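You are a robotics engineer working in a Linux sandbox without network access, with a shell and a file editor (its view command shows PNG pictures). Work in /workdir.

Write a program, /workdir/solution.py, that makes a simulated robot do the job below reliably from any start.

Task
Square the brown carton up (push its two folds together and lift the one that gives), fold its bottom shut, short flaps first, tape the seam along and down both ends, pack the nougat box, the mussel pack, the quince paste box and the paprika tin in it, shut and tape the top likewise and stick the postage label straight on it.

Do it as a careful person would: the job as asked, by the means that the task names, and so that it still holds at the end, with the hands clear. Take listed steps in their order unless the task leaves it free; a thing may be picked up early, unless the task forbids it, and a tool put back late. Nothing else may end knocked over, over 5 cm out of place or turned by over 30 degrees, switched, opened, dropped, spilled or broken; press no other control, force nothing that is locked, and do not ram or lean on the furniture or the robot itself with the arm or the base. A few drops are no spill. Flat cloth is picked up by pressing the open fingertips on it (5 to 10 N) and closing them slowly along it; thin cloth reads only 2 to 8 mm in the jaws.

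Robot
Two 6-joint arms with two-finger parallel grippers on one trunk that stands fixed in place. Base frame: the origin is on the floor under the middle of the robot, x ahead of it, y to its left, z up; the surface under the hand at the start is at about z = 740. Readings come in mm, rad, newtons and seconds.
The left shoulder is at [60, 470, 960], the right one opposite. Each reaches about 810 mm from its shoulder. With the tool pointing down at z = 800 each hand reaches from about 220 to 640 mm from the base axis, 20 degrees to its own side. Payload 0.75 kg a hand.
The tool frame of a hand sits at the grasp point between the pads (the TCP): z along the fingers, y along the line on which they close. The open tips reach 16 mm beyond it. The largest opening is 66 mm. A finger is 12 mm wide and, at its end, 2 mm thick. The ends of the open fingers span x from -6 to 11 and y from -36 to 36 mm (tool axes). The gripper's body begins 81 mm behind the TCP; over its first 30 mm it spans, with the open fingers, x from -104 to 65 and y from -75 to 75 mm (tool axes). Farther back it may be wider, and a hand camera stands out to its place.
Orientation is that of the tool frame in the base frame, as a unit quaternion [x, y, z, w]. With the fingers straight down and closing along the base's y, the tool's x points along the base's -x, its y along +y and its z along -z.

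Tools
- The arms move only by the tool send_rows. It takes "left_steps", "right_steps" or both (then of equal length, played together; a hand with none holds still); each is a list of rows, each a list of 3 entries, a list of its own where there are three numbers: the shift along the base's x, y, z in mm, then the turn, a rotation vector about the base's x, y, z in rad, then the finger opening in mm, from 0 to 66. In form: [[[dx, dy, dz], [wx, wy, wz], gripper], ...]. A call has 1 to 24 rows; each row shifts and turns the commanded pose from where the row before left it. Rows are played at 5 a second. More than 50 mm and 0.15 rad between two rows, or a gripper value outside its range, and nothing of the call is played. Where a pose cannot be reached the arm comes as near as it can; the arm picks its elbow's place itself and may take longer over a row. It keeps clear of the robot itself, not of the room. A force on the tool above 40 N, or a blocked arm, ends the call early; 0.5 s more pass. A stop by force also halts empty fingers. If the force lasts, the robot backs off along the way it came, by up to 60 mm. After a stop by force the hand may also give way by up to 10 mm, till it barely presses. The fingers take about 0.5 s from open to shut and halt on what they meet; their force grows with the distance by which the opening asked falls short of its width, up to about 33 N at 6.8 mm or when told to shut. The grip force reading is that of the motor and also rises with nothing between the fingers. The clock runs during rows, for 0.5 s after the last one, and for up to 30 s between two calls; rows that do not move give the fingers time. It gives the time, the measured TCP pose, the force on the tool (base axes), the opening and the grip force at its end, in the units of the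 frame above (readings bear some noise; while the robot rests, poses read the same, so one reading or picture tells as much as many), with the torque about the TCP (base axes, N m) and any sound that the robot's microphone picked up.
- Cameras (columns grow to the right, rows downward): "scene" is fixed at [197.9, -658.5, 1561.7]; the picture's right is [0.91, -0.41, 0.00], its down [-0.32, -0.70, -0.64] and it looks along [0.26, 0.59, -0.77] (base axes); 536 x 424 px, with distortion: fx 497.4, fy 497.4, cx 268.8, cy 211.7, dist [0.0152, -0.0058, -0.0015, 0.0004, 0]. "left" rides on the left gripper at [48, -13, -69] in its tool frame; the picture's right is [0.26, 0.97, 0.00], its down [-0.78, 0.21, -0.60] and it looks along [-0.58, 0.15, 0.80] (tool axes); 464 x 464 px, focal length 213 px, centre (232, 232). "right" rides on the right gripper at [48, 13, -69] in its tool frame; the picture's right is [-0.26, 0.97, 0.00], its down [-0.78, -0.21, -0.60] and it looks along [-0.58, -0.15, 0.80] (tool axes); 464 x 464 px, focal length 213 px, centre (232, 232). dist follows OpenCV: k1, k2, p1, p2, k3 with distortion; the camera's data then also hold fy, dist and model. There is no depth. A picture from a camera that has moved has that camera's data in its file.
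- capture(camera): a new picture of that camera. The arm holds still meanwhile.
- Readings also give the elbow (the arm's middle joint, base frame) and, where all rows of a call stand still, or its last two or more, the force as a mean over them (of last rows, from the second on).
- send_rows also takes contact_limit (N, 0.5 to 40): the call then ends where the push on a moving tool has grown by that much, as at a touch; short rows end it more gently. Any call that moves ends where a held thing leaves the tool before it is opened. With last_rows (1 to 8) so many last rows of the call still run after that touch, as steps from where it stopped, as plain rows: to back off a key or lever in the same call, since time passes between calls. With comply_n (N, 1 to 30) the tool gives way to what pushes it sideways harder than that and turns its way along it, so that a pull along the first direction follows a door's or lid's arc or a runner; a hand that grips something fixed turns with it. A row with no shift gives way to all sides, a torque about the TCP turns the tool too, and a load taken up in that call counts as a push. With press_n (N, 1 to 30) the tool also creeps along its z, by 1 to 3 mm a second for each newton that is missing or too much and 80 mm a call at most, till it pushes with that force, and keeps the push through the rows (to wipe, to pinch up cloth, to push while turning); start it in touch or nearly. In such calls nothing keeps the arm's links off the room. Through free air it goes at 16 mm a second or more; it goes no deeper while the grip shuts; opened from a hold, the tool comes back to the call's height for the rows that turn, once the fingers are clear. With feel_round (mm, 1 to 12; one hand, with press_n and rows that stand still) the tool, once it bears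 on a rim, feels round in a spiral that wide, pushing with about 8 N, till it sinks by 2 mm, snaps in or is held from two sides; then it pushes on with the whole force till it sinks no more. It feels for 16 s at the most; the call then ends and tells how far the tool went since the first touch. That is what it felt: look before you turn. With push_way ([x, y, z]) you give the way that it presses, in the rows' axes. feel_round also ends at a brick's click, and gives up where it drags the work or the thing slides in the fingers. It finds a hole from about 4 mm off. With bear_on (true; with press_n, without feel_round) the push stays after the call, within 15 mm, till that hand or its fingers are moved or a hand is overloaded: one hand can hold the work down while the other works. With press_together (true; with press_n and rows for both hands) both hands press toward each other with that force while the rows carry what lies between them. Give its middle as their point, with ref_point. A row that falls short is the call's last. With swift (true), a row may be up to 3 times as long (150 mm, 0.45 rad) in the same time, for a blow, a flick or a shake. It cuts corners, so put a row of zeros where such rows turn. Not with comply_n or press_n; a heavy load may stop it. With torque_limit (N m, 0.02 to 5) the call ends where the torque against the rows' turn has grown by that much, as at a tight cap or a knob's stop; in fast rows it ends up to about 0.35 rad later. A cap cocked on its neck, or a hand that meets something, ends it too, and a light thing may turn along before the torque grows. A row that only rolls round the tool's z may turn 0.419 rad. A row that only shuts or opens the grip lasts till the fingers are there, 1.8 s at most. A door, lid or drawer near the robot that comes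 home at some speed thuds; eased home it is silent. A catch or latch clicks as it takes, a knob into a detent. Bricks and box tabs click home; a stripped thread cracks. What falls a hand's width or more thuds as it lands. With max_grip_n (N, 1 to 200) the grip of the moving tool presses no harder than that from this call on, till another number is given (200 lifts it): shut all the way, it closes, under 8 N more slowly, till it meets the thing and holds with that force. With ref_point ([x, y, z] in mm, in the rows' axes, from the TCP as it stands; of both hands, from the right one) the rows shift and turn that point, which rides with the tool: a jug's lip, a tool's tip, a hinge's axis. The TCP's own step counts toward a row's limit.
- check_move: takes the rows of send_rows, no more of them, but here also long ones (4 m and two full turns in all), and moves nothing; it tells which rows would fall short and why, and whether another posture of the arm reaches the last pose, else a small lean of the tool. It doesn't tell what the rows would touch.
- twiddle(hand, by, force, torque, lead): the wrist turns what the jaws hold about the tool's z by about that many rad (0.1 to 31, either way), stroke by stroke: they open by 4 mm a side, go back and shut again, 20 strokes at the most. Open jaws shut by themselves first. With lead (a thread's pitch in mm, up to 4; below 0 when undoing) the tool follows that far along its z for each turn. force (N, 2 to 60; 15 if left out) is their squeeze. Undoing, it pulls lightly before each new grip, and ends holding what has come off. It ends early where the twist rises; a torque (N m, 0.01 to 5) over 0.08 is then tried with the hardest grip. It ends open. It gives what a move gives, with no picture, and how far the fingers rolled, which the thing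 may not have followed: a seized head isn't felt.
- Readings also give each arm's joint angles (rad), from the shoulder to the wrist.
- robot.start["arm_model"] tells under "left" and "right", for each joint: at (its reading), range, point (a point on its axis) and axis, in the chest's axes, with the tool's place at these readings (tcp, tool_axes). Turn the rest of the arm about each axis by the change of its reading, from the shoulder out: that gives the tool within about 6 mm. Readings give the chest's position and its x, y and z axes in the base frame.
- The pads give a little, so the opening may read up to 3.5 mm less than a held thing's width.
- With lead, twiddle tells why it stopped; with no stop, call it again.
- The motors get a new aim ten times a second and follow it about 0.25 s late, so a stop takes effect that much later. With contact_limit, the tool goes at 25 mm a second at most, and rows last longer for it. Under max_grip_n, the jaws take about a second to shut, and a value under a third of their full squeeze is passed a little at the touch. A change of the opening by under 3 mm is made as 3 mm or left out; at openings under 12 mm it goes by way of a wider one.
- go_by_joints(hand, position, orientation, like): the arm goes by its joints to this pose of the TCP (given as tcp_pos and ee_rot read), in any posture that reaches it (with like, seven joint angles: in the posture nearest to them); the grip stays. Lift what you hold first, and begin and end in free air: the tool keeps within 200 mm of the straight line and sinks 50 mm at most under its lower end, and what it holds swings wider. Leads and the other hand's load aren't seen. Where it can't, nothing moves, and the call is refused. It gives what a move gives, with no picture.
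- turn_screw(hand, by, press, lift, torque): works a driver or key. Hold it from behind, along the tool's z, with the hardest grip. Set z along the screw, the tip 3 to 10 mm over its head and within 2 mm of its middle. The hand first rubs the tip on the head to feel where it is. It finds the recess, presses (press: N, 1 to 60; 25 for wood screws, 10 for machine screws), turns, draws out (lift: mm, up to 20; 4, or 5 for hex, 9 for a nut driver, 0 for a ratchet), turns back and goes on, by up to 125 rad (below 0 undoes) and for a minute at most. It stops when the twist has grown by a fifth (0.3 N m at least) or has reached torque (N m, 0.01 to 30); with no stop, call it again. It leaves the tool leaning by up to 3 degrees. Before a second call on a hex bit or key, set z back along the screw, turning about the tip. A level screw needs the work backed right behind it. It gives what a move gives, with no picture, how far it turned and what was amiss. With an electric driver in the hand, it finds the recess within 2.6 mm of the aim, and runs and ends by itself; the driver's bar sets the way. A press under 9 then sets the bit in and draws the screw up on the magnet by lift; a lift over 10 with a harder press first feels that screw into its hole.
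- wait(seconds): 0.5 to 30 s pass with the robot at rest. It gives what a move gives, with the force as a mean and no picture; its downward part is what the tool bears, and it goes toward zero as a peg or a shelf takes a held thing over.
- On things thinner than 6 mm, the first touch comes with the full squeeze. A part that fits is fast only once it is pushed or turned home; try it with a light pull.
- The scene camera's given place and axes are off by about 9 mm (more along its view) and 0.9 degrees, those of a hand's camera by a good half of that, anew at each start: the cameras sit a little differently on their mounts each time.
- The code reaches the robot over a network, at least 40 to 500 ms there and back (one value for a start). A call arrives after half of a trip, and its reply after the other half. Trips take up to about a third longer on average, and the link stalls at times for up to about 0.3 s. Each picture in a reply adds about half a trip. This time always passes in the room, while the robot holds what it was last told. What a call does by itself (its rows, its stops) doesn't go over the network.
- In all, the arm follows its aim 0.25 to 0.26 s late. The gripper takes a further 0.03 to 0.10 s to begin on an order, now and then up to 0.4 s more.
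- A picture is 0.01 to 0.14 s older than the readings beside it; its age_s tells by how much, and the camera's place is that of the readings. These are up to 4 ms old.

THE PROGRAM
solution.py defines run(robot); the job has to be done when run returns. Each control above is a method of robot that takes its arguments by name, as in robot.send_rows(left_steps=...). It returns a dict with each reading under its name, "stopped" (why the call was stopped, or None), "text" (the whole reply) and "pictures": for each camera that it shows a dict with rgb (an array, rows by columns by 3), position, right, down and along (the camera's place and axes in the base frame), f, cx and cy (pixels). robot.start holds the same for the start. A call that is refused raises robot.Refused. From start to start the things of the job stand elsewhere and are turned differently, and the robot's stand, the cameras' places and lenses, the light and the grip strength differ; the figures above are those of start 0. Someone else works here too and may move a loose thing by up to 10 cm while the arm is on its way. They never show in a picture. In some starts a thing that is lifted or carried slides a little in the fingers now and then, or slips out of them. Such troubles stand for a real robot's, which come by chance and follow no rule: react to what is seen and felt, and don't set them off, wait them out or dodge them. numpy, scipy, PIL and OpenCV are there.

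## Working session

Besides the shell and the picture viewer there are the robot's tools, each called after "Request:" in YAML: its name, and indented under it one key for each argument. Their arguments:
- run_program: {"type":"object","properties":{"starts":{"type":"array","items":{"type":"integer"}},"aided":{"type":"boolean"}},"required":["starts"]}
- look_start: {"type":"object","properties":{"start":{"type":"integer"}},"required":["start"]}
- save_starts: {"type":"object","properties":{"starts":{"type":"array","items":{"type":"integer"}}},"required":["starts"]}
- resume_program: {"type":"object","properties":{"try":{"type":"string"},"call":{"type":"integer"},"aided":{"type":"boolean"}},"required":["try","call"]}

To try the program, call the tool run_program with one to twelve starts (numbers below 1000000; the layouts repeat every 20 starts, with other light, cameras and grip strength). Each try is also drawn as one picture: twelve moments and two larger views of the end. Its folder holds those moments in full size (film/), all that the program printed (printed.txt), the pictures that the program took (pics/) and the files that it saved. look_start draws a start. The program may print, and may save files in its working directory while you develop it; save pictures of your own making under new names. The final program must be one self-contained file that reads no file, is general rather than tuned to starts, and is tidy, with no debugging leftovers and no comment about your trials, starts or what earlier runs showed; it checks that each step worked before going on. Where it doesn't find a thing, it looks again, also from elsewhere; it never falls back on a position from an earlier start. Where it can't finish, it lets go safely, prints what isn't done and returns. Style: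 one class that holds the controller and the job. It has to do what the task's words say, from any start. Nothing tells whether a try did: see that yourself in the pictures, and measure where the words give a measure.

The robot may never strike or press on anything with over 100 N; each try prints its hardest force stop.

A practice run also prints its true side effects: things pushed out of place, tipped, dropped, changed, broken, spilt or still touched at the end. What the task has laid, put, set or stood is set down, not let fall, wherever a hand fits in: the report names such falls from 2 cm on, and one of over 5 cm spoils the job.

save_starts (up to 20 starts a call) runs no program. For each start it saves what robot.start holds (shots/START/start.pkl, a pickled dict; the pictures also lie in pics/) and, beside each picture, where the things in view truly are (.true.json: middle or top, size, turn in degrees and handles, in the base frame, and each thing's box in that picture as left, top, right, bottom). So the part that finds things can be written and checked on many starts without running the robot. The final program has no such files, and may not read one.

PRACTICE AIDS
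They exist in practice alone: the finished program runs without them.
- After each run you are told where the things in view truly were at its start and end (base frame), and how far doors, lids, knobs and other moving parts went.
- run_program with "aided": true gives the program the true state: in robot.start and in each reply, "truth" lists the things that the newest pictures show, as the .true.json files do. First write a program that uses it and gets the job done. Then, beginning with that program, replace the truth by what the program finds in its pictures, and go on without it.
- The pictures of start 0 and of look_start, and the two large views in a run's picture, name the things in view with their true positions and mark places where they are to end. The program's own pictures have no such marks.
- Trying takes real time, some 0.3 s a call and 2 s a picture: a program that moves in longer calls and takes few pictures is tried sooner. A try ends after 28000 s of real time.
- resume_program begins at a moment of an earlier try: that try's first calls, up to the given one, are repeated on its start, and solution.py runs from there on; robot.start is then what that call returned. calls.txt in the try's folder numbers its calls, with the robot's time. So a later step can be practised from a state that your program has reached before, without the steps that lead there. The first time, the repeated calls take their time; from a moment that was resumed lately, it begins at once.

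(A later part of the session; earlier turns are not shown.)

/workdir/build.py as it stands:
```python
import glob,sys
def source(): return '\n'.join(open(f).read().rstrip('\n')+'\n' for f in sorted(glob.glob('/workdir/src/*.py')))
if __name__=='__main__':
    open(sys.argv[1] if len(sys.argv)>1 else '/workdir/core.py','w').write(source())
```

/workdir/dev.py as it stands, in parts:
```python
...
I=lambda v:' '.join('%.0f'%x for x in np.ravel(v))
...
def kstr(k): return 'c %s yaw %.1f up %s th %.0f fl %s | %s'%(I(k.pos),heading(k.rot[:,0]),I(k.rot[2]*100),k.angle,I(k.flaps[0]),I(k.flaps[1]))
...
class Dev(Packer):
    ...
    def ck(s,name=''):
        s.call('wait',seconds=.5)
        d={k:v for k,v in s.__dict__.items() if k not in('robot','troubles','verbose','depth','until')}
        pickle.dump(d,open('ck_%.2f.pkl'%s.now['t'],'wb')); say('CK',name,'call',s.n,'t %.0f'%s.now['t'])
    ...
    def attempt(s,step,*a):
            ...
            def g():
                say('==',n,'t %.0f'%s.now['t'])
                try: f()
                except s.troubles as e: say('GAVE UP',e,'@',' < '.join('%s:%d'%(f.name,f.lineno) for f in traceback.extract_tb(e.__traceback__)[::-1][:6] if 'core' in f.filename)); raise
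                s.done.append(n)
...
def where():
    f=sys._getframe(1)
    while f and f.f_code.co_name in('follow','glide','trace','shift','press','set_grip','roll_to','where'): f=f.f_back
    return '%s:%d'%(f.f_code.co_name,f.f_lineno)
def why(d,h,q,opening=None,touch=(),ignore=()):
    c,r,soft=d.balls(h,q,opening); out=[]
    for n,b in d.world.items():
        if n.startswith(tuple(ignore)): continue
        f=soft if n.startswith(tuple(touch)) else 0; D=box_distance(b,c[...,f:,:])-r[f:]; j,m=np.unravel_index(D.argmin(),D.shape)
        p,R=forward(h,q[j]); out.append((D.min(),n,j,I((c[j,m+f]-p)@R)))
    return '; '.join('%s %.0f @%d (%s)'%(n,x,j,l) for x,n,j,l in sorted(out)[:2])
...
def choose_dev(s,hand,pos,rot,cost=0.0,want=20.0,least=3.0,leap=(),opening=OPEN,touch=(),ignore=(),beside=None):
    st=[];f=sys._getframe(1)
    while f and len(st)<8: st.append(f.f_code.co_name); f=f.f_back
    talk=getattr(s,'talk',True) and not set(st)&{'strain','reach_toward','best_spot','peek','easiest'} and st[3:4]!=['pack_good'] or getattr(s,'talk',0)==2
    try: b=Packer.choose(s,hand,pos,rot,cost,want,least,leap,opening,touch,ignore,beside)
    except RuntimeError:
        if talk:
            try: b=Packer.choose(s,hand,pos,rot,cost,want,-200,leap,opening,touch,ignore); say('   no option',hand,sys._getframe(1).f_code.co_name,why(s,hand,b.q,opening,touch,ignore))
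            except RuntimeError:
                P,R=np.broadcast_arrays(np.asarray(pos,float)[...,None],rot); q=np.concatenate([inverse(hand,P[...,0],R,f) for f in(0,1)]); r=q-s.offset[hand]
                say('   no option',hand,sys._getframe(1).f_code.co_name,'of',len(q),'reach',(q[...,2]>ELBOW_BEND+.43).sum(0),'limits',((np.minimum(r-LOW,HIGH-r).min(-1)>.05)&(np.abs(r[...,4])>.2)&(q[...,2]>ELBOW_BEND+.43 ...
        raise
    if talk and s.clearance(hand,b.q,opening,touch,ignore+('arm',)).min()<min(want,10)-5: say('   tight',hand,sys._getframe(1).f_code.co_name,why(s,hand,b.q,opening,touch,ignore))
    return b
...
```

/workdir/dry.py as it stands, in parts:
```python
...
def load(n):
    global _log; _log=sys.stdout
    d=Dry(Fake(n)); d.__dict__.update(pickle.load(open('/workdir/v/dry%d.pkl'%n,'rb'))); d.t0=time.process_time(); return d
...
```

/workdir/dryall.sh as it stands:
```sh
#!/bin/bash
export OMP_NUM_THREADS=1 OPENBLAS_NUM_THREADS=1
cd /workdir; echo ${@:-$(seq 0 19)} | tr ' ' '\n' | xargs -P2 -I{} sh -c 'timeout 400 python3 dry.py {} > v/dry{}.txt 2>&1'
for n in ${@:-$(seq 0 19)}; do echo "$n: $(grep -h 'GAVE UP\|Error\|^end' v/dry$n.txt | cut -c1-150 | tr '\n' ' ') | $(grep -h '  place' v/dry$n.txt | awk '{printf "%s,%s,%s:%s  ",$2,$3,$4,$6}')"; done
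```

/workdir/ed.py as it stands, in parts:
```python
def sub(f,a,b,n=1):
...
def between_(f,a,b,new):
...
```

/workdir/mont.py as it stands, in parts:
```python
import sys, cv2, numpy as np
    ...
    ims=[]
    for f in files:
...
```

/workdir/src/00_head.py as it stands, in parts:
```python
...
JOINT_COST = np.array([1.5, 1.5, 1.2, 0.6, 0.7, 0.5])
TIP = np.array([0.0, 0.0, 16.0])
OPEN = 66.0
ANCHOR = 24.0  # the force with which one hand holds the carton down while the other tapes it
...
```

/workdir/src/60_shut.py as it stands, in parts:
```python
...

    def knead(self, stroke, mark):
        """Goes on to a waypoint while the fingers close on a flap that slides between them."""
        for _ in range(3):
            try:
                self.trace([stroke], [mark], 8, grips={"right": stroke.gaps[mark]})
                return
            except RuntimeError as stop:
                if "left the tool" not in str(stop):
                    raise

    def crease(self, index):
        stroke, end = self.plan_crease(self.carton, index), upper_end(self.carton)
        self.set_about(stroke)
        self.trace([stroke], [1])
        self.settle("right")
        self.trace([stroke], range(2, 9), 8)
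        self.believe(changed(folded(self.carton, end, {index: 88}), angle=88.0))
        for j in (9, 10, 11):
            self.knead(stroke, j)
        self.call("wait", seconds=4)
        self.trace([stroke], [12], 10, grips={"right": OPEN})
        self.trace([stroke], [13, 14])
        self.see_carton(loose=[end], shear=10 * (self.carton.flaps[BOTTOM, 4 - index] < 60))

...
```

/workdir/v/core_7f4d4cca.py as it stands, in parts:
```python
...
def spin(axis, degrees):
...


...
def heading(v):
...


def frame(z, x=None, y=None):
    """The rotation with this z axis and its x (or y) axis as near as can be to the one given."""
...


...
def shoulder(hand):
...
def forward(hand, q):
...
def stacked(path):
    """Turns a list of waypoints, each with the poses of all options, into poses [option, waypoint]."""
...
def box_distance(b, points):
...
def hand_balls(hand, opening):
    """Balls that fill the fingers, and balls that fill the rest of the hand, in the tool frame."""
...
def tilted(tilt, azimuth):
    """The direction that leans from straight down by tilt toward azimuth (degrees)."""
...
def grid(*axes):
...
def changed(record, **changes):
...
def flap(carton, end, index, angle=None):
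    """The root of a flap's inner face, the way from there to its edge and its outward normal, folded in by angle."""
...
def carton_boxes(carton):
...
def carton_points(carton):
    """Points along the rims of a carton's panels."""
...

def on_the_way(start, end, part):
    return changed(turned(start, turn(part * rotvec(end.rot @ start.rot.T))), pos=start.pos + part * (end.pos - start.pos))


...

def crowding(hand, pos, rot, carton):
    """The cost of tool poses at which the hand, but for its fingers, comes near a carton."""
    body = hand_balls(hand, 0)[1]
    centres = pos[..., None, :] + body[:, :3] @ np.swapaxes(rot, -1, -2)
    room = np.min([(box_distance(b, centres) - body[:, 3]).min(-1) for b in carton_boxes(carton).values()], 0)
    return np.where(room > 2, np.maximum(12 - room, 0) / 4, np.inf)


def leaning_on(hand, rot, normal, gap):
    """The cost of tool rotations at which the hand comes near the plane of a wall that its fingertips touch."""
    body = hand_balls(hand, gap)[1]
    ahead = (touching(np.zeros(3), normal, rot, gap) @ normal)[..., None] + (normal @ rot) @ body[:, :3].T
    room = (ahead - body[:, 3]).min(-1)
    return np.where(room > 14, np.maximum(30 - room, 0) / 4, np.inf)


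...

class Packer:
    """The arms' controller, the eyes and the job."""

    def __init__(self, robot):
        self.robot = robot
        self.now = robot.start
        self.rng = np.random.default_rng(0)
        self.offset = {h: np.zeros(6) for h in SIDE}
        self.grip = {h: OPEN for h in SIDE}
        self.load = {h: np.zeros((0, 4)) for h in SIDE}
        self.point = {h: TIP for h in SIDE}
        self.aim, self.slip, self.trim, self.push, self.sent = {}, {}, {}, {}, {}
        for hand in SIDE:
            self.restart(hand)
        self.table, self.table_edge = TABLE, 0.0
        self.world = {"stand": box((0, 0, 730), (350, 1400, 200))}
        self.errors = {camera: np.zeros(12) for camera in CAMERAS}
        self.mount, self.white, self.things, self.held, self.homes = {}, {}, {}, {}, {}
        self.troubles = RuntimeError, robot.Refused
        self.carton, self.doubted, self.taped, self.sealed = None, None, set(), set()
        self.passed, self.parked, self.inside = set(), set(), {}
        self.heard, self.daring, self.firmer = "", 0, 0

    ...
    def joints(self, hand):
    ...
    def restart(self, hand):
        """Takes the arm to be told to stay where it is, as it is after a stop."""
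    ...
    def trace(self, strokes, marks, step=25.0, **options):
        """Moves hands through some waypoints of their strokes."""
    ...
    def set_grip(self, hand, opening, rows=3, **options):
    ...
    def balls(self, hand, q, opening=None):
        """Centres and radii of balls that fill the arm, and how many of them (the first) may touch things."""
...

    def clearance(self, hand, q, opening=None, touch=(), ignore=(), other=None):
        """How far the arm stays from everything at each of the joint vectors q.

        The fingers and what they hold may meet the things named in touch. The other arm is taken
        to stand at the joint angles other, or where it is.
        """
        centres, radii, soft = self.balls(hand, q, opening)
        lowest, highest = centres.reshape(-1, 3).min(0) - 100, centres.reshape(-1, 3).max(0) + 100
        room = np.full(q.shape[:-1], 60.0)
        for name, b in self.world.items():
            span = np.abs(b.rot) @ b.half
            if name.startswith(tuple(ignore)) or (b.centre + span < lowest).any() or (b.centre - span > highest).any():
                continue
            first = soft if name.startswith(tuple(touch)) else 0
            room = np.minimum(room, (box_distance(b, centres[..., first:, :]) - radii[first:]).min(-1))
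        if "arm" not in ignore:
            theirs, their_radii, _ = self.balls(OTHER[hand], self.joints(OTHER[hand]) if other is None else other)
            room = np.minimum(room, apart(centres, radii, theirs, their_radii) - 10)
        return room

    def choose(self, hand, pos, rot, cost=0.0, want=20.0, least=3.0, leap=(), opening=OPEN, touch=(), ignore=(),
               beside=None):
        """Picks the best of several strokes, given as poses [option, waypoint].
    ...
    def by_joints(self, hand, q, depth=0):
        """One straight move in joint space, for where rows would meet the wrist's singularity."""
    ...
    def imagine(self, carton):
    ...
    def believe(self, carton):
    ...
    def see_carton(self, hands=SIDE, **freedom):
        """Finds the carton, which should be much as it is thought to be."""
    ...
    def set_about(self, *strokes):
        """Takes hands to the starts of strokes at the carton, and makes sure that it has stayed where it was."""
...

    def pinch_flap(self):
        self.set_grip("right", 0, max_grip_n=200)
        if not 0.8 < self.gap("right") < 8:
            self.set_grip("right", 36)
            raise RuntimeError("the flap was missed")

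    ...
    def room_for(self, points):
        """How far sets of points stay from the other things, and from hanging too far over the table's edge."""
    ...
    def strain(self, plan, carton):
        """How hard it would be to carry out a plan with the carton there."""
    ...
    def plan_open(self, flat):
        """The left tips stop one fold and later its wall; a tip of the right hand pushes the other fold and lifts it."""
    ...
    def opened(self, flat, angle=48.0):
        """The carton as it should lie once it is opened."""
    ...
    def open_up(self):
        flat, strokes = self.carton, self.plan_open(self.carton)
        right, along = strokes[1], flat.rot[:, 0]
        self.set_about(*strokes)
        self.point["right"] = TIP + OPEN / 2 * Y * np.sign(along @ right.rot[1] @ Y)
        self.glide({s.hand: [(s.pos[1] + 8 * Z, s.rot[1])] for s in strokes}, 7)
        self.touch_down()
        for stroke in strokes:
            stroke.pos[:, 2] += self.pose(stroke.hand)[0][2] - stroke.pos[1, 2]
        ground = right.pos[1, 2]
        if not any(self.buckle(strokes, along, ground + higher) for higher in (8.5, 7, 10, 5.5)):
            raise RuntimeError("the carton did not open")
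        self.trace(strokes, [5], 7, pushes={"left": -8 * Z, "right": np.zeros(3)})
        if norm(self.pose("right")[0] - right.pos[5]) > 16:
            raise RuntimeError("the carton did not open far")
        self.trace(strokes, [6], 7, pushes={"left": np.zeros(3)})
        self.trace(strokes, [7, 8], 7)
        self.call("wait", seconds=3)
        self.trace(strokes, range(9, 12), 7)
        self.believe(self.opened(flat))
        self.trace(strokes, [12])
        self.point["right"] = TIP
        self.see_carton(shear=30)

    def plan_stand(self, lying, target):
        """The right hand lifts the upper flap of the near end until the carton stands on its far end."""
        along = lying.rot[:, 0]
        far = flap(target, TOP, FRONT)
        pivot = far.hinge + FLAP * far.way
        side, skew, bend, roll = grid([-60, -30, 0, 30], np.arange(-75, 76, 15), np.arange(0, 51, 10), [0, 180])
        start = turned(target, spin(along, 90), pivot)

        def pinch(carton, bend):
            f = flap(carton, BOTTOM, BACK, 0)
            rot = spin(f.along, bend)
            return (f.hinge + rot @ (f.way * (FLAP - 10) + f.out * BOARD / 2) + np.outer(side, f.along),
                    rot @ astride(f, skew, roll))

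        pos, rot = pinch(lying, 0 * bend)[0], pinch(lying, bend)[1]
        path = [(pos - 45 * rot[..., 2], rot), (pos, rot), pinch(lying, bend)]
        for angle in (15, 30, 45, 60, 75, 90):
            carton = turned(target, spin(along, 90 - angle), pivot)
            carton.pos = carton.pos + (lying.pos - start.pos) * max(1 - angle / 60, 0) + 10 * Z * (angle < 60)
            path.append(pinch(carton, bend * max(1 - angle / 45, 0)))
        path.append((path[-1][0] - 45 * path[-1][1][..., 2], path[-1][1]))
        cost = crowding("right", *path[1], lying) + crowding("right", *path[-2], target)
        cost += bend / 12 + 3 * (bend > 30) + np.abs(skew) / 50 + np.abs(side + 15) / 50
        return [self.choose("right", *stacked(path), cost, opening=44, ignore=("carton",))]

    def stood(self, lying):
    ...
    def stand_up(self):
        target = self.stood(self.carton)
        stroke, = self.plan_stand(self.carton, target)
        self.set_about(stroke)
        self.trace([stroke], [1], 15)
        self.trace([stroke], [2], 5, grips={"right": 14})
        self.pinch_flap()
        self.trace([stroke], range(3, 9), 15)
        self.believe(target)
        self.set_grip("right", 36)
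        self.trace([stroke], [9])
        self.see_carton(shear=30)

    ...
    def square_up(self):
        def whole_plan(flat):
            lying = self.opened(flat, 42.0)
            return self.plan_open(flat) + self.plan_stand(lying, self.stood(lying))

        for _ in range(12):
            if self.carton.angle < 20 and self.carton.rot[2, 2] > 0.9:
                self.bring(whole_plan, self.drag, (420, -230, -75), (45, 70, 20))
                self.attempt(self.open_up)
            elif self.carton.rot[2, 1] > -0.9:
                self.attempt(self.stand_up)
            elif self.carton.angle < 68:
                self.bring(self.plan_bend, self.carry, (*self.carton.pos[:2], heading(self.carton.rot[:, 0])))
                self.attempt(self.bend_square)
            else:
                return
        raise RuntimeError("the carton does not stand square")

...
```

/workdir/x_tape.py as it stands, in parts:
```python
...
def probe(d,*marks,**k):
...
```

```bash
cd /workdir && P=runs/113_start156/pics; python3 mont.py v/m.png 3 1 $P/180_scene.png $P/183_scene.png $P/186_scene.png $P/181_left.png $P/184_left.png $P/187_left.png; grep 'true c' runs/113_start156/log.txt | cut -c1-150 | tail -12; ls runs/104_start156/pics | tail -60 | head -30 | tr '\n' ' '; sed -n '/CK open_up/,$p' runs/104_start156/log.txt | sed -n '22,40p' | cut -c1-200
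```

```text
      true c 411 -300 745 yaw -75.9 up 0 -0 100 th 2 fl -0 -0 0 0 | 0 -0 0 0
      true c 408 -289 745 yaw -75.8 up 0 -0 100 th 2 fl -0 -0 0 0 | 0 -0 0 0
      true c 406 -286 745 yaw -75.7 up 0 0 100 th 2 fl -0 -0 0 0 | 0 -0 0 0
      true c 393 -289 745 yaw -71.6 up -0 -0 100 th 2 fl -0 -0 0 0 | 0 -0 0 0
      true c 393 -288 758 yaw -71.5 up 3 -1 100 th 8 fl -0 -0 0 0 | 0 -0 0 0
      true c 392 -288 760 yaw -71.0 up -0 0 100 th 14 fl -0 -0 0 0 | 0 -0 0 0
      true c 389 -278 783 yaw -71.2 up -0 -0 100 th 34 fl -0 -0 0 0 | 0 -0 0 0
      true c 386 -261 800 yaw -70.6 up -0 0 100 th 53 fl -0 -0 0 0 | 0 -0 0 0
      true c 382 -245 821 yaw -70.1 up -10 -0 100 th 76 fl -0 -0 0 0 | 0 -0 0 0
      true c 371 -219 852 yaw -61.8 up -36 0 93 th 113 fl -0 -0 -4 14 | 0 -0 0 0
133_left.json 133_left.png 135_right.json 135_right.png 136_scene.json 136_scene.png 143_left.json 143_left.png 144_right.json 144_right.png 146_scene.json 146_scene.png 172_left.json 172_left.png 175_right.json 175_right.png 176_scene.json 176_scene.png 179_left.json 179_left.png 181_right.json 181_right.png 182_scene.json 182_scene.png 190_left.json 190_left.png 191_right.json 191_right.png 192_scene.json 192_scene.png     [141] open_up:1810 l 315 -107 821 e -2 -2 11 F 4 -18 -6 gap 0.0 | r 407 -283 917 e 2 -6 -4 F 8 -11 8 
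    [143] open_up:1812 l 324 -154 818 e -4 -1 14 F -5 22 3 gap 0.0 | r 431 -390 882 e -4 4 -15 F -10 1 1 
    [144] open_up:1814 l 319 -126 888 e -3 -3 14 F 5 -20 -4 gap 0.0 | r 440 -432 958 e -6 5 -14 F 0 1 -7 
   [149] fit 0.33 c 365 -257 758 yaw -75.9 up 0 0 100 th 12 fl 0 0 0 0 | 0 0 0 0 (lrs, 1 s)
         true    c 366 -258 745 yaw -75.8 up 0 0 100 th 2 fl 1 0 -1 -1 | 1 -0 0 -1  err -1 1 13 -0.1
   [155] fit 0.32 c 365 -257 758 yaw -75.8 up 0 0 100 th 12 fl 0 0 0 0 | 0 0 0 0 (lrslrs, 4 s)
         true    c 366 -258 745 yaw -75.9 up 0 0 100 th 2 fl 1 0 -1 -1 | 1 -0 0 -1  err -1 1 13 0.1
  place 419 -303 -68 strain 4.6 now 365 -257 -76 strain inf (12 s)
CK drag 419 -303 call 156 t 343
   [164] fit 0.32 c 364 -257 758 yaw -76.7 up 0 0 100 th 12 fl 0 0 0 0 | 0 0 0 0 (lrs, 0 s)
         true    c 366 -258 745 yaw -75.9 up 0 0 100 th 2 fl 1 0 -1 -1 | 1 -0 0 -1  err -2 1 13 -0.8
    [165] drag:1682 l 271 -102 792 e 2 2 4 F 2 -4 4 gap 0.0 | r 457 -402 787 e -0 3 0 F 1 1 4 gap 0.0 
  [169] ! left hand out of reach, approa row 3 (row 3: the arm would meet the robot's body; short by 5.0 mm and 0.0 rad)
  FAILED drag 419 -303 : the left hand fell short @ follow:956 < glide:975 < trace:979 < drag:1684
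    [170] withdraw:1561 r 448 -405 834 e -6 -1 -10 F -1 -0 -7 gap 0.0 
    [171] withdraw:1561 l 264 -97 832 e -3 6 -17 F 0 2 -8 gap 0.0 
   flat e 0.65 c 0.51 c 366 -258 743 yaw -76.0 up 0 0 100 th 0 fl 0 0 0 0 | 0 0 0 0 | true c 366 -258 745 yaw -75.9 up 0 -0 100 th 2 fl 1 0 -1 -1 | 1 -0 0 -1
CK drag 419 -303 call 177 t 376
   [185] fit 0.40 c 365 -259 743 yaw -76.3 up 0 0 100 th 0 fl 0 0 0 0 | 0 0 0 0 (lrs, 0 s)
```

View /workdir/v/m.png

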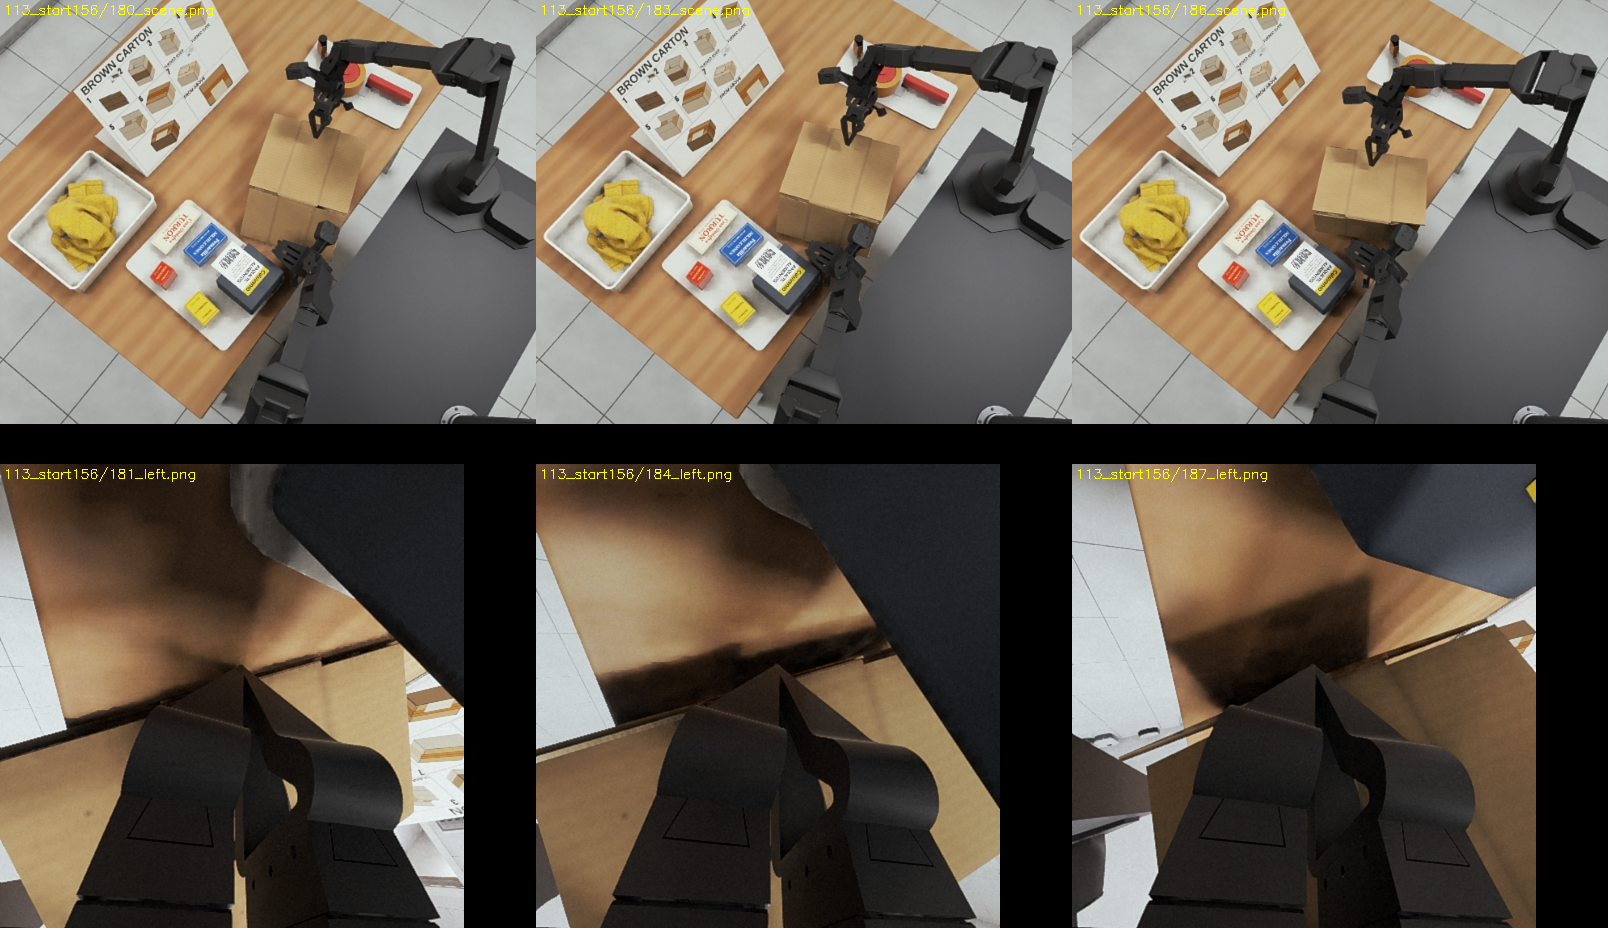

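```bash
cd /workdir && sed -n 83,86p runs/104_start156/calls.txt | cut -c1-300; grep -n 'out of reach' runs/104_start156/log.txt | head -3 | cut -c1-250; sed -n 60,88p src/20_motion.py | tail -18; python3 - <<'E'
import pickle,glob,re
out=pickle.load(open(glob.glob('/workdir/runs/112*/probe.pkl')[0],'rb'))
print([o[-1] for o in out if 'body' in o[-1]][0][:600])
E
grep -rl 'out of reach' runs/0[0-3]*/printed.txt runs/0[0-3]*/log.txt 2>/dev/null | head -3; grep -rh 'out of reach' runs/0[0-3]*/printed.txt runs/0[0-3]*/log.txt 2>/dev/null | cut -c1-300 | sort -u | head -8
```

```text
83 205.5 s send_rows
84 207.3 s send_rows
85 209.1 s send_rows
86 213.0 s send_rows
21:  [83] ! left hand out of reach, approa row 9 (row 9: the arm would meet the robot's body; short by 3.0 mm and 0.0 rad)
31:  [105] ! left hand out of reach, approa row 6 (row 6: the arm would meet the robot's body; short by 5.0 mm and 0.0 rad)
69:  [169] ! left hand out of reach, approa row 3 (row 3: the arm would meet the robot's body; short by 5.0 mm and 0.0 rad)

    # ------------------------------------------------------------------ moving

    def command(self, hand, q):
        """Aims at true joint angles q and gives the angles to command for them."""
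        aim = q - self.offset[hand]
        step = aim - self.aim[hand]
        sag, friction = joint_drag(hand, aim)
        self.slip[hand] = np.clip(self.slip[hand] + step / 0.001, -1, 1)
        self.trim[hand] = self.trim[hand] * np.exp(-np.abs(step) / 0.25)
        self.aim[hand] = aim
        give = joint_give(hand, q, self.push[hand], self.point[hand]) if self.push[hand].any() else 0
        return aim - sag + self.slip[hand] * friction + self.trim[hand] + give

    def follow(self, paths, grips=None, pushes=None, **options):
        """Plays joint paths (one row each entry) of one or both hands.

        On the way, the force that a hand pushes with changes evenly to the one in pushes, and stays.
right hand would fall short: row 12 (row 12: the arm would meet the robot's body; short by 71.0 mm and 0.0 rad; no clear posture reaches the last pose from here; it does with the tool turned by [-0.07, 0.489, 0.175] rad about the base axes)
runs/023_start6/log.txt
runs/037_start6/log.txt
  ! right hand out of reach, appro row 1 (row 1: the arm would meet the robot's body; short by 3.0 mm and 0.0 rad)
['stopped', 'text', 't', 'left_tcp_pos', 'left_ee_rot', 'left_force', 'left_moment', 'left_finger_gap', 'left_grasp_force', 'left_joint angles', 'left_elbow', 'right_tcp_pos', 'right_ee_rot', 'right_force', 'right_moment', 'right_finger_gap', 'right_grasp_force', 'right_joint angles', 'right_elbow',
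right hand out of reach, approached as far as the arm can: row 6 (row 6: the arm can't take that pose from this posture; short by 7.0 mm and 0.017 rad)
```

```bash
cd /workdir && sed -n 78,104p src/20_motion.py; grep -n 'out of reach' -B3 -A6 runs/037_start6/log.txt | cut -c1-260 | head -50
```

```text
        sag, friction = joint_drag(hand, aim)
        self.slip[hand] = np.clip(self.slip[hand] + step / 0.001, -1, 1)
        self.trim[hand] = self.trim[hand] * np.exp(-np.abs(step) / 0.25)
        self.aim[hand] = aim
        give = joint_give(hand, q, self.push[hand], self.point[hand]) if self.push[hand].any() else 0
        return aim - sag + self.slip[hand] * friction + self.trim[hand] + give

    def follow(self, paths, grips=None, pushes=None, **options):
        """Plays joint paths (one row each entry) of one or both hands.

        On the way, the force that a hand pushes with changes evenly to the one in pushes, and stays.
        """
        self.grip.update(grips or {})
        rows = {hand: [] for hand in paths}
        count = max(map(len, paths.values()))
        for i in range(count):
            for hand, force in (pushes or {}).items():
                self.push[hand] = self.push[hand] + (force - self.push[hand]) / (count - i)
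            poses = {h: forward(h, self.command(h, path[min(i, len(path) - 1)])) for h, path in paths.items()}
            size = max(max(norm(pos - self.sent[h][0]) / 49, norm(rotvec(rot @ self.sent[h][1].T)) / 0.147)
                       for h, (pos, rot) in poses.items())
            for hand, pose in poses.items():
                for pos, rot in zip(*between(self.sent[hand], pose, int(size) + 1)):
                    shift = np.round(pos - self.sent[hand][0], 1)
                    swing = np.round(rotvec(rot @ self.sent[hand][1].T), 3)
                    self.sent[hand] = self.sent[hand][0] + shift, turn(swing) @ self.sent[hand][1]
                    rows[hand].append([shift.tolist(), swing.tolist(), float(self.grip[hand])])
3-opt 0 0 30 23.757416537835084 3.0417066234166192 [[ 1.51  0.15  2.36 -1.14  1.23  0.91]
4- [ 1.32  0.25  2.39 -1.33  1.1   0.99]
5- [ 0.57  0.33  1.41 -0.    1.4  -0.8 ]]
6:  ! right hand out of reach, appro row 1 (row 1: the arm would meet the robot's body; short by 3.0 mm and 0.0 rad)
7-[41]  r 252 -226 865 e 0 0 0 F -1 3 4 gap 54.9
8-     th 41.8 c 410 -204 792 u [-0.2  -0.98 -0.  ] a [ 0.98 -0.2   0.  ] 0 0 0 0 | . -0 0 .
9-[44]  r 253 -228 864 e 1 -1 -1 F -0 -1 3 gap 0.0
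10-     th 41.8 c 410 -204 792 u [-0.2  -0.98 -0.  ] a [ 0.98 -0.2   0.  ] 0 0 0 0 | . -0 0 .
11-[46]  r 298 -236 874 e 0 0 0 F -1 5 -6 gap 0.0
12-     th 41.8 c 410 -204 792 u [-0.2  -0.98 -0.  ] a [ 0.98 -0.2   0.  ] 0 0 0 0 | . -0 0 .
```

```bash
cd /workdir && cp -r src old/src_113 && cat ed.py && python3 - <<'E'
exec(open('/workdir/ed.py').read())
sub('00','''TIP = np.array([0.0, 0.0, 16.0])''','''TIP = np.array([0.0, 0.0, 16.0])
PALM = (0.0, 0.0, -35.0, 48.0)  # the ball round the fingers that the robot keeps clear of its own body''')
sub('10','''class Packer:''','''class Packer:''') if False else None
sub('20','''        self.world = {"stand": box((0, 0, 730), (350, 1400, 200))}
''','''        self.body = {"stand": box((0, 0, 730), (364, 1400, 202)),
                     **{f"{h} arm's foot": box(shoulder(h) - 80 * Z, (200, 200, 160), corner=100) for h in SIDE}}
        self.world = {"stand": box((0, 0, 730), (350, 1400, 200))}
''')
sub('20','''                    self.restart(hand)
                raise RuntimeError(reply["stopped"] or f"the {short[0]} hand fell short")
''','''                    self.restart(hand)
                    if short:
                        self.by_joints(hand, self.joints(hand))
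                raise RuntimeError(reply["stopped"] or f"the {short[0]} hand fell short")
''')
sub('20','''        if "arm" not in ignore:
''','''        if lowest[0] < 200:
            room = np.minimum(room, 6 * (self.leeway(hand, q) - 7))
        if "arm" not in ignore:
''')
sub('20','''    def clearance(self''','''    def leeway(self, hand, q):
        """How far the hand is from where the robot refuses to go for fear of meeting its own body."""
        local = np.vstack([PALM, (*TIP, 8), hand_balls(hand, 0)[1][4:]])
        pos, rot = forward(hand, q - self.offset[hand])
        centres = pos[..., None, :] + local[:, :3] @ np.swapaxes(rot, -1, -2)
        return np.min([(box_distance(b, centres) - local[:, 3]).min(-1) for b in self.body], 0)

    def clearance(self''')
sub('20','''        self.body = {"stand": box((0, 0, 730), (364, 1400, 202)),
                     **{f"{h} arm's foot": box(shoulder(h) - 80 * Z, (200, 200, 160), corner=100) for h in SIDE}}
''','''        self.body = [box((0, 0, 730), (364, 1400, 202))] + [box(shoulder(h) - 80 * Z, (200, 200, 160), corner=100) for h in SIDE]
''')
sub('20','''np.vstack([PALM, (*TIP, 8), hand_balls(hand, 0)[1][4:]])''','''np.vstack([PALM, (*TIP, 8), hand_balls(hand, 0)[1]])''')
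E
cat ckl.py; grep -n 'clearance(' src/*.py | grep -v 'def '
```

```text
def sub(f,a,b,n=1):
    f=f if '.' in f else __import__('glob').glob('/workdir/src/%s*'%f)[0]
    s=open(f).read(); assert a in s,(f,a); assert n==0 or s.count(a)==1,('ambiguous',f,a); open(f,'w').write(s.replace(a,b))
def between_(f,a,b,new):
    f=f if '.' in f else __import__('glob').glob('/workdir/src/%s*'%f)[0]
    s=open(f).read(); i=s.index(a); j=s.index(b,i+1) if b else len(s); open(f,'w').write(s[:i]+new+s[j:])
exec(open('/workdir/dev.py').read())
_log=sys.stdout
class Fake:
    class Refused(Exception): pass
    def __init__(s): s.start=pickle.load(open('/workdir/shots/0/start.pkl','rb'))
def ck(run,name,which=0):
    L=[l for l in open(glob.glob('/workdir/runs/%s*/log.txt'%run)[0]) if l.startswith('CK '+name)][which]; t=float(L.split()[-1])
    f=min(glob.glob('/workdir/runs/%s*/ck_*.pkl'%run),key=lambda f:abs(float(f.split('ck_')[1][:-4])-t))
    d=Dev(Fake()); d.__dict__.update(pickle.load(open(f,'rb'))); return d
src/20_motion.py:250:            room = self.clearance(hand, q[some], opening, touch, ignore + ("arm",)).min(-1)
src/20_motion.py:269:        end_room = np.minimum(self.clearance(hand, ends, **contact), 0.8 * margin) - 3
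src/20_motion.py:273:            return self.clearance(hand, q, **contact) > np.minimum(end_room + margin * away / 125, margin).min(-1)
src/20_motion.py:363:        if grip != self.grip[hand] and self.clearance(hand, self.joints(hand), OPEN) < 5:
src/20_motion.py:384:            if other not in busy and self.clearance(stroke.hand, way, ignore=tuple(self.world)).min() < 25:
src/35_handling.py:79:        if self.clearance(hand, self.joints(hand)) > 30:
src/35_handling.py:85:        room = self.clearance(hand, np.nan_to_num(q))
```

```bash
cd /workdir && python3 - <<'E'
exec(open('/workdir/ed.py').read())
sub('20','if lowest[0] < 200:','if lowest[0] < 200 and "stand" not in ignore:')
between_('15','def crowding(','def leaning_on','''def room_from(boxes, balls, pos, rot):
    """How far balls of the tool stay from some boxes."""
    centres = pos[..., None, :] + balls[:, :3] @ np.swapaxes(rot, -1, -2)
    return np.min([(box_distance(b, centres) - balls[:, 3]).min(-1) for b in boxes], 0)


def crowding(hand, pos, rot, carton):
    """The cost of tool poses at which the hand, but for its fingers, comes near a carton."""
    room = room_from(carton_boxes(carton).values(), hand_balls(hand, 0)[1], pos, rot)
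    return np.where(room > 2, np.maximum(12 - room, 0) / 4, np.inf)


''')
sub('20','''        pos, rot = forward(hand, q - self.offset[hand])
        centres = pos[..., None, :] + local[:, :3] @ np.swapaxes(rot, -1, -2)
        return np.min([(box_distance(b, centres) - local[:, 3]).min(-1) for b in self.body], 0)
''','''        return room_from(self.body, local, *forward(hand, q - self.offset[hand]))
''')
sub('35','''    def pinch_flap(self):''','''    def knead(self, stroke, mark, gap, step=8.0):
        """Goes on to a waypoint while the fingers close on a flap that slides between them."""
        for _ in range(3):
            try:
                self.trace([stroke], [mark], step, grips={"right": gap})
                return
            except RuntimeError as stop:
                if "left the tool" not in str(stop):
                    raise

    def pinch_flap(self):''')
between_('60','    def knead(','    def crease(','')
sub('60','self.knead(stroke, j)','self.knead(stroke, j, stroke.gaps[j])')
sub('50','''        self.see_carton(shear=30)

    def plan_stand(self, lying, target):
        """The right hand lifts the upper flap of the near end until the carton stands on its far end."""
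        along = lying.rot[:, 0]
''','''        if self.see_carton(shear=30).angle < 25:
            raise RuntimeError("the carton fell flat again")

    def plan_shove(self, lying, far):
        """The open fingers push the lying carton on by the edge of its upper flap."""
        f, (tilt, roll) = flap(lying, BOTTOM, BACK), grid(np.arange(-20, 41, 10), [0, 180])
        edge = f.hinge + FLAP * f.way + f.along * ((lying.pos - f.hinge) @ f.along)
        rot = frame(tilted(tilt, heading(f.way)), y=f.along) @ spin(Z, roll)
        pos = edge + 10 * f.way + 2 * rot[..., 2]
        path = [(pos - on * f.way + above * Z, rot) for on, above in ((-10, 60), (-10, 0), (far, 0), (far - 12, 0), (far - 12, 60))]
        return self.choose("right", *stacked(path), np.abs(tilt) / 10, opening=50, touch=("carton",), ignore=("carton flap",))

    def shove(self, far):
        stroke = self.plan_shove(self.carton, far)
        self.set_about(stroke)
        self.trace([stroke], [1, 2, 3], 10)
        self.believe(pushed_on(self.carton, far))
        self.trace([stroke], [4])
        self.see_carton(shear=10)

    def way_to_stand(self, lying, fars):
        """The least strain of standing the carton up, and how far it must first be pushed away from the robot for that."""
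        best = np.inf, 0
        for far in fars:
            if best[0] > 4:
                best = min(best, (self.strain(self.plan_stand, pushed_on(lying, far)) + 2 * (far > 0) + far / 60, far))
        return best

    def plan_stand(self, lying):
        """The right hand lifts the upper flap of the near end until the carton stands on its far end."""
        along, target = lying.rot[:, 0], self.stood(lying)
''')
sub('50','np.arange(0, 51, 10), [0, 180])','np.arange(0, 41, 10), [0, 180])')
sub('50','''        cost += bend / 12 + 3 * (bend > 30) + np.abs(skew) / 50 + np.abs(side + 15) / 50
''','''        beside = [carton_boxes(lying)[f"carton flap {BOTTOM}{index}"] for index in (RIGHT, LEFT)]
        cost += np.maximum(6 - room_from(beside, hand_balls("right", 44)[0], *path[1]), 0)
        cost += bend / 12 + 8 * (bend > 30) + np.abs(skew) / 50 + np.abs(side + 15) / 50
''')
sub('50','''        target = self.stood(self.carton)
        stroke, = self.plan_stand(self.carton, target)
''','''        stroke, = self.plan_stand(self.carton)
''')
sub('50','''        self.trace([stroke], [2], 5, grips={"right": 14})
''','''        self.knead(stroke, 2, 14, 5)
''')
sub('50','''        self.believe(target)
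        self.set_grip("right", 36)
        self.trace([stroke], [9])''','''        self.believe(self.stood(self.carton))
        self.set_grip("right", 36)
        self.trace([stroke], [9])''')
sub('50','''            lying = self.opened(flat, 42.0)
            return self.plan_open(flat) + self.plan_stand(lying, self.stood(lying))
''','''            return self.plan_open(flat) + [Record(strain=self.way_to_stand(self.opened(flat, 44.0), (0, 60))[0])]
''')
sub('50','''                self.attempt(self.stand_up)
''','''                far = self.way_to_stand(self.carton, (0, 30, 60, 90))[1]
                self.attempt(*(self.shove, far) if far else (self.stand_up,))
''')
sub('15','''def on_the_way(''','''def pushed_on(carton, far):
    return changed(carton, pos=carton.pos + far * carton.rot[:, 1])


def on_the_way(''')
E
sed -i "s/talk=getattr(s,'talk',True) and not set(st)&{'strain',/talk=getattr(s,'talk',True) and not set(st)\&{'strain','way_to_stand',/" dev.py
export OMP_NUM_THREADS=1 OPENBLAS_NUM_THREADS=1; cat > t20.py <<'E'
exec(open('/workdir/ckl.py').read())
for run,w in (('104_start145',0),('104_start145',1),('104_start150',0),('104_start150',2),('104_start151',0),('104_start159',0),('104_start158',0)):
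    d=ck(run,'stand_up',w); k=d.carton; t0=time.time()
    print(run,kstr(k),[ '%.1f'%d.strain(d.plan_stand,pushed_on(k,f)) for f in (0,30,60,90)],d.way_to_stand(k,(0,30,60,90)),[I(d.room_for(carton_points(pushed_on(k,f)))) for f in (0,30,60,90)],'%.1f s'%(time.time()-t0))
    try: s=d.plan_shove(k,60); print('   shove',s.index//2,s.strain,I(s.pos[1]),I(d.leeway('right',s.q)))
    except RuntimeError as e: print(e)
E
python3 t20.py
```

```text
104_start145 c 354 -260 793 yaw -88.0 up 0 0 100 th 44 fl 0 0 0 0 | 0 0 0 0 ['23.5', '17.3', '13.4', '7.7'] (np.float64(11.165039876917055), 90) ['10', '11', '7', '6'] 0.6 s
   shove 3 1.0 212 -265 842 56 12 70 59 96
104_start145 c 337 -289 787 yaw -84.2 up 0 0 100 th 38 fl 0 0 0 0 | 0 0 0 0 ['inf', '22.7', '14.1', '3.9'] (np.float64(7.424982509191452), 90) ['25', '24', '21', '20'] 0.6 s
   no option right plan_shove stand 3 @1 (4 26 15); carton wall 2 6 @1 (-95 -15 -107)
the right hand cannot get there
104_start150 c 340 -302 794 yaw -79.9 up 0 0 100 th 46 fl 0 0 0 0 | 0 0 0 0 ['24.1', '21.4', '10.9', 'inf'] (np.float64(13.930221631438062), 60) ['-0', '-2', '-2', '-3'] 0.6 s
   shove 6 11.348376409913708 200 -327 845 52 8 74 62 85
104_start150 c 354 -291 781 yaw -95.5 up 0 0 100 th 32 fl 0 0 0 0 | 0 0 0 0 ['inf', 'inf', 'inf', 'inf'] (inf, 0) ['1', '0', '-1', '-6'] 0.6 s
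   shove 6 8.572207388210245 212 -277 818 33 11 81 69 83
104_start151 c 418 -164 800 yaw -85.2 up 0 0 100 th 52 fl 0 0 0 0 | 0 0 0 0 ['8.6', '8.2', '6.7', 'inf'] (np.float64(8.571499277990224), 0) ['-2', '-2', '-3', '-3'] 0.3 s
   shove 2 0.0 277 -176 855 102 60 122 111 143
104_start159 c 401 -281 795 yaw -73.2 up 0 0 100 th 46 fl 0 0 0 0 | 0 0 0 0 ['5.8', '6.4', '6.6', '6.6'] (np.float64(5.813420432128456), 0) ['10', '2', '-2', '-2'] 0.3 s
   shove 2 0.0 265 -322 845 93 53 115 104 133
104_start158 c 440 -283 800 yaw -70.8 up 0 0 100 th 50 fl 0 0 0 0 | 0 0 0 0 ['1.2', '1.2', '0.9', '1.0'] (np.float64(1.1999999999999997), 0) ['46', '38', '39', '23'] 0.2 s
   shove 2 0.0 307 -330 853 125 92 155 144 169
```

```bash
cd /workdir && export OMP_NUM_THREADS=1 OPENBLAS_NUM_THREADS=1; cat > t20.py <<'E'
exec(open('/workdir/ckl.py').read())
G=grid([-60, -30, 0, 30], np.arange(-75, 76, 15), np.arange(0, 41, 10), [0, 180])
for run,w in (('104_start145',0),('104_start150',0),('104_start150',2),('104_start151',0),('104_start159',0),('104_start158',0)):
    d=ck(run,'stand_up',w); k=d.carton; d.talk=False
    for f in (0,30,60,90):
        kk=pushed_on(k,f); d.imagine(kk)
        try: s,=d.plan_stand(kk); print(run[4:],f,'%.1f'%s.strain,'side skew bend roll',[int(g[s.index]) for g in G],'lee',I(d.leeway('right',s.q)[:3]),why(d,'right',s.q,44,ignore=('carton',)),'q3 %.2f q5 %.2f %.2f'%(s.q[:,2].max(),s.q[:,4].min(),s.q[:,4].max()))
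        except RuntimeError as e: print(run[4:],f,e)
E
python3 t20.py
```

```text
start145 0 20.5 side skew bend roll [30, -15, 40, 0] lee 22 8 38 stand 9 @1 (14 -64 -91); table 77 @1 (4 -23 15) q3 2.55 q5 -1.62 -1.02
start145 30 14.6 side skew bend roll [0, 0, 40, 180] lee 23 12 52 stand 13 @1 (-24 64 -91); table 78 @1 (-4 23 15) q3 2.81 q5 0.73 1.48
start145 60 9.8 side skew bend roll [-30, 60, 30, 0] lee 11 29 41 stand 21 @0 (14 -64 -91); gun handle 47 @0 (-95 -15 -133) q3 2.74 q5 1.25 1.53
start145 90 3.8 side skew bend roll [0, 0, 30, 180] lee 14 23 45 stand 17 @0 (-24 64 -91); table 77 @1 (-4 23 15) q3 2.80 q5 0.71 1.53
start150 0 19.0 side skew bend roll [-60, 75, 10, 0] lee 11 15 16 stand 26 @0 (-0 -0 -220); board of gun 33 @0 (-24 -64 -91) q3 2.54 q5 1.53 1.85
start150 30 16.0 side skew bend roll [-60, 45, 40, 0] lee 10 11 31 stand 13 @1 (14 -64 -91); table 80 @1 (-24 -64 -91) q3 2.74 q5 1.14 1.63
start150 60 5.6 side skew bend roll [-30, 45, 30, 0] lee 11 20 42 stand 15 @0 (14 -64 -91); table 67 @1 (-24 -64 -91) q3 2.76 q5 1.20 1.59
start150 90 2.9 side skew bend roll [-30, 45, 20, 0] lee 29 44 52 stand 42 @0 (14 -64 -91); table 55 @1 (-24 -64 -91) q3 2.70 q5 1.18 1.61
start150 0 the right hand cannot get there
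start150 30 the right hand cannot get there
start150 60 the right hand cannot get there
start150 90 5.5 side skew bend roll [30, -45, 30, 180] lee 29 40 63 stand 28 @0 (14 64 -91); table 40 @1 (-24 64 -91) q3 2.14 q5 1.41 1.98
start151 0 3.3 side skew bend roll [-30, -15, 30, 180] lee 26 12 43 stand 21 @1 (14 64 -91); table 92 @1 (-4 23 15) q3 2.40 q5 1.08 1.81
start151 30 2.8 side skew bend roll [0, 0, 30, 180] lee 31 30 58 stand 32 @0 (-24 64 -91); table 92 @1 (-4 23 15) q3 2.49 q5 0.81 1.66
start151 60 1.1 side skew bend roll [0, 0, 10, 180] lee 18 26 37 stand 28 @1 (0 -0 -190); table 61 @1 (-24 64 -91) q3 2.47 q5 0.84 1.67
start151 90 1.2 side skew bend roll [0, 45, 0, 0] lee 18 43 43 stand 26 @0 (0 -0 -220); table 45 @0 (-24 -64 -91) q3 2.61 q5 0.45 1.68
start159 0 2.9 side skew bend roll [-30, 45, 20, 0] lee 31 48 55 stand 39 @0 (14 -64 -91); table 55 @1 (-24 -64 -91) q3 2.66 q5 1.29 1.67
start159 30 1.7 side skew bend roll [-30, 30, 10, 0] lee 15 20 22 stand 21 @0 (0 -0 -190); table 47 @1 (-24 -64 -91) q3 2.79 q5 0.96 1.61
start159 60 1.2 side skew bend roll [0, 45, 0, 0] lee 28 49 49 stand 33 @0 (0 -0 -220); table 35 @1 (-24 -64 -91) q3 2.65 q5 1.14 1.62
start159 90 1.2 side skew bend roll [0, 45, 0, 0] lee 56 77 77 table 35 @0 (-24 -64 -91); stand 61 @0 (-0 -0 -220) q3 2.58 q5 1.11 1.60
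start158 0 1.2 side skew bend roll [0, 45, 0, 0] lee 21 40 40 stand 31 @0 (0 -0 -220); table 40 @0 (-24 -64 -91) q3 2.63 q5 1.24 1.68
start158 30 1.2 side skew bend roll [0, 45, 0, 0] lee 48 67 67 table 40 @0 (-24 -64 -91); gun handle 51 @0 (-0 -0 -220) q3 2.57 q5 1.21 1.67
start158 60 0.9 side skew bend roll [-30, 30, 0, 0] lee 30 58 58 stand 39 @0 (-0 0 -220); table 40 @0 (-24 -64 -91) q3 2.62 q5 0.96 1.64
start158 90 0.6 side skew bend roll [-30, 15, 0, 0] lee 15 49 49 stand 23 @0 (0 0 -220); table 40 @0 (-24 -64 -91) q3 2.69 q5 0.55 1.70
```

```bash
cd /workdir && python3 - <<'E'
exec(open('/workdir/ed.py').read())
between_('50','    def plan_shove(','    def plan_stand(','''    def plan_shove(self, lying, target):
        """The open fingers push the lying carton on by the edge of its upper flap, in line with its middle."""
        f, move = flap(lying, BOTTOM, BACK), target.pos - lying.pos
        edge = f.hinge + FLAP * f.way
        edge += f.along * ((lying.pos + move * ((edge - lying.pos) @ f.way) / (move @ f.way) - edge) @ f.along)
        tilt, roll = grid(np.arange(-20, 41, 10), [0, 180])
        rot = frame(tilted(tilt, heading(f.way)), y=f.along) @ spin(Z, roll)
        pos = edge + np.outer(10 + tilt / 10, f.way) - 14 * Z - rot @ TIP
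        path = [(pos + off * f.way + part * move + above * Z, rot)
                for off, part, above in ((8, 0, 60), (8, 0, 0), (0, 1, 0), (12, 1, 0), (12, 1, 60))]
        return [self.choose("right", *stacked(path), np.abs(tilt) / 20 + crowding("right", pos, rot, lying), opening=50,
                            ignore=("carton",))]

    def shove(self, target):
        stroke, = self.plan_shove(self.carton, target)
        self.set_about(stroke)
        self.trace([stroke], [1, 2, 3], 10)
        self.believe(target)
        self.trace([stroke], [4])
        self.see_carton(shear=10)

    def way_to_stand(self, lying, shoves):
        """The least strain of standing the carton up, and the one of some shoves (how far, how much aside) that it takes."""
        best = Record(strain=self.strain(self.plan_stand, lying), target=None)
        for far, veer in shoves:
            if best.strain > 5:
                target = pushed_on(lying, far, veer)
                strain = self.strain(lambda there: self.plan_shove(lying, there) + self.plan_stand(there), target) + 2
                best = Record(strain=strain, target=target) if strain < best.strain else best
        return best

''')
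sub('50','''            return self.plan_open(flat) + [Record(strain=self.way_to_stand(self.opened(flat, 44.0), (0, 60))[0])]
''','''            return self.plan_open(flat) + [self.way_to_stand(pushed_on(self.opened(flat, 44.0), -10), [(100, -8)])]
''')
sub('50','''                far = self.way_to_stand(self.carton, (0, 30, 60, 90))[1]
                self.attempt(*(self.shove, far) if far else (self.stand_up,))
''','''                target = self.way_to_stand(self.carton, itertools.product((50, 80, 110), (0, -10, 10))).target
                self.attempt(*(self.shove, target) if target else (self.stand_up,))
''')
sub('15','''def pushed_on(carton, far):
    return changed(carton, pos=carton.pos + far * carton.rot[:, 1])
''','''def pushed_on(carton, far, veer=0):
    return changed(carton, pos=carton.pos + far * spin(Z, veer) @ carton.rot[:, 1])
''')
E
export OMP_NUM_THREADS=1 OPENBLAS_NUM_THREADS=1; for n in $(seq 0 19); do grep -h '  place' v/dry$n.txt | head -1 | cut -c1-60; done > v/oldplaces.txt; (./dryall.sh > v/dryall.txt 2>&1; cat v/dryall.txt)
```

```text
Still running in the background as job /tmp/bash_jobs.1000/7c1141f571a9 (pid 14781).
```

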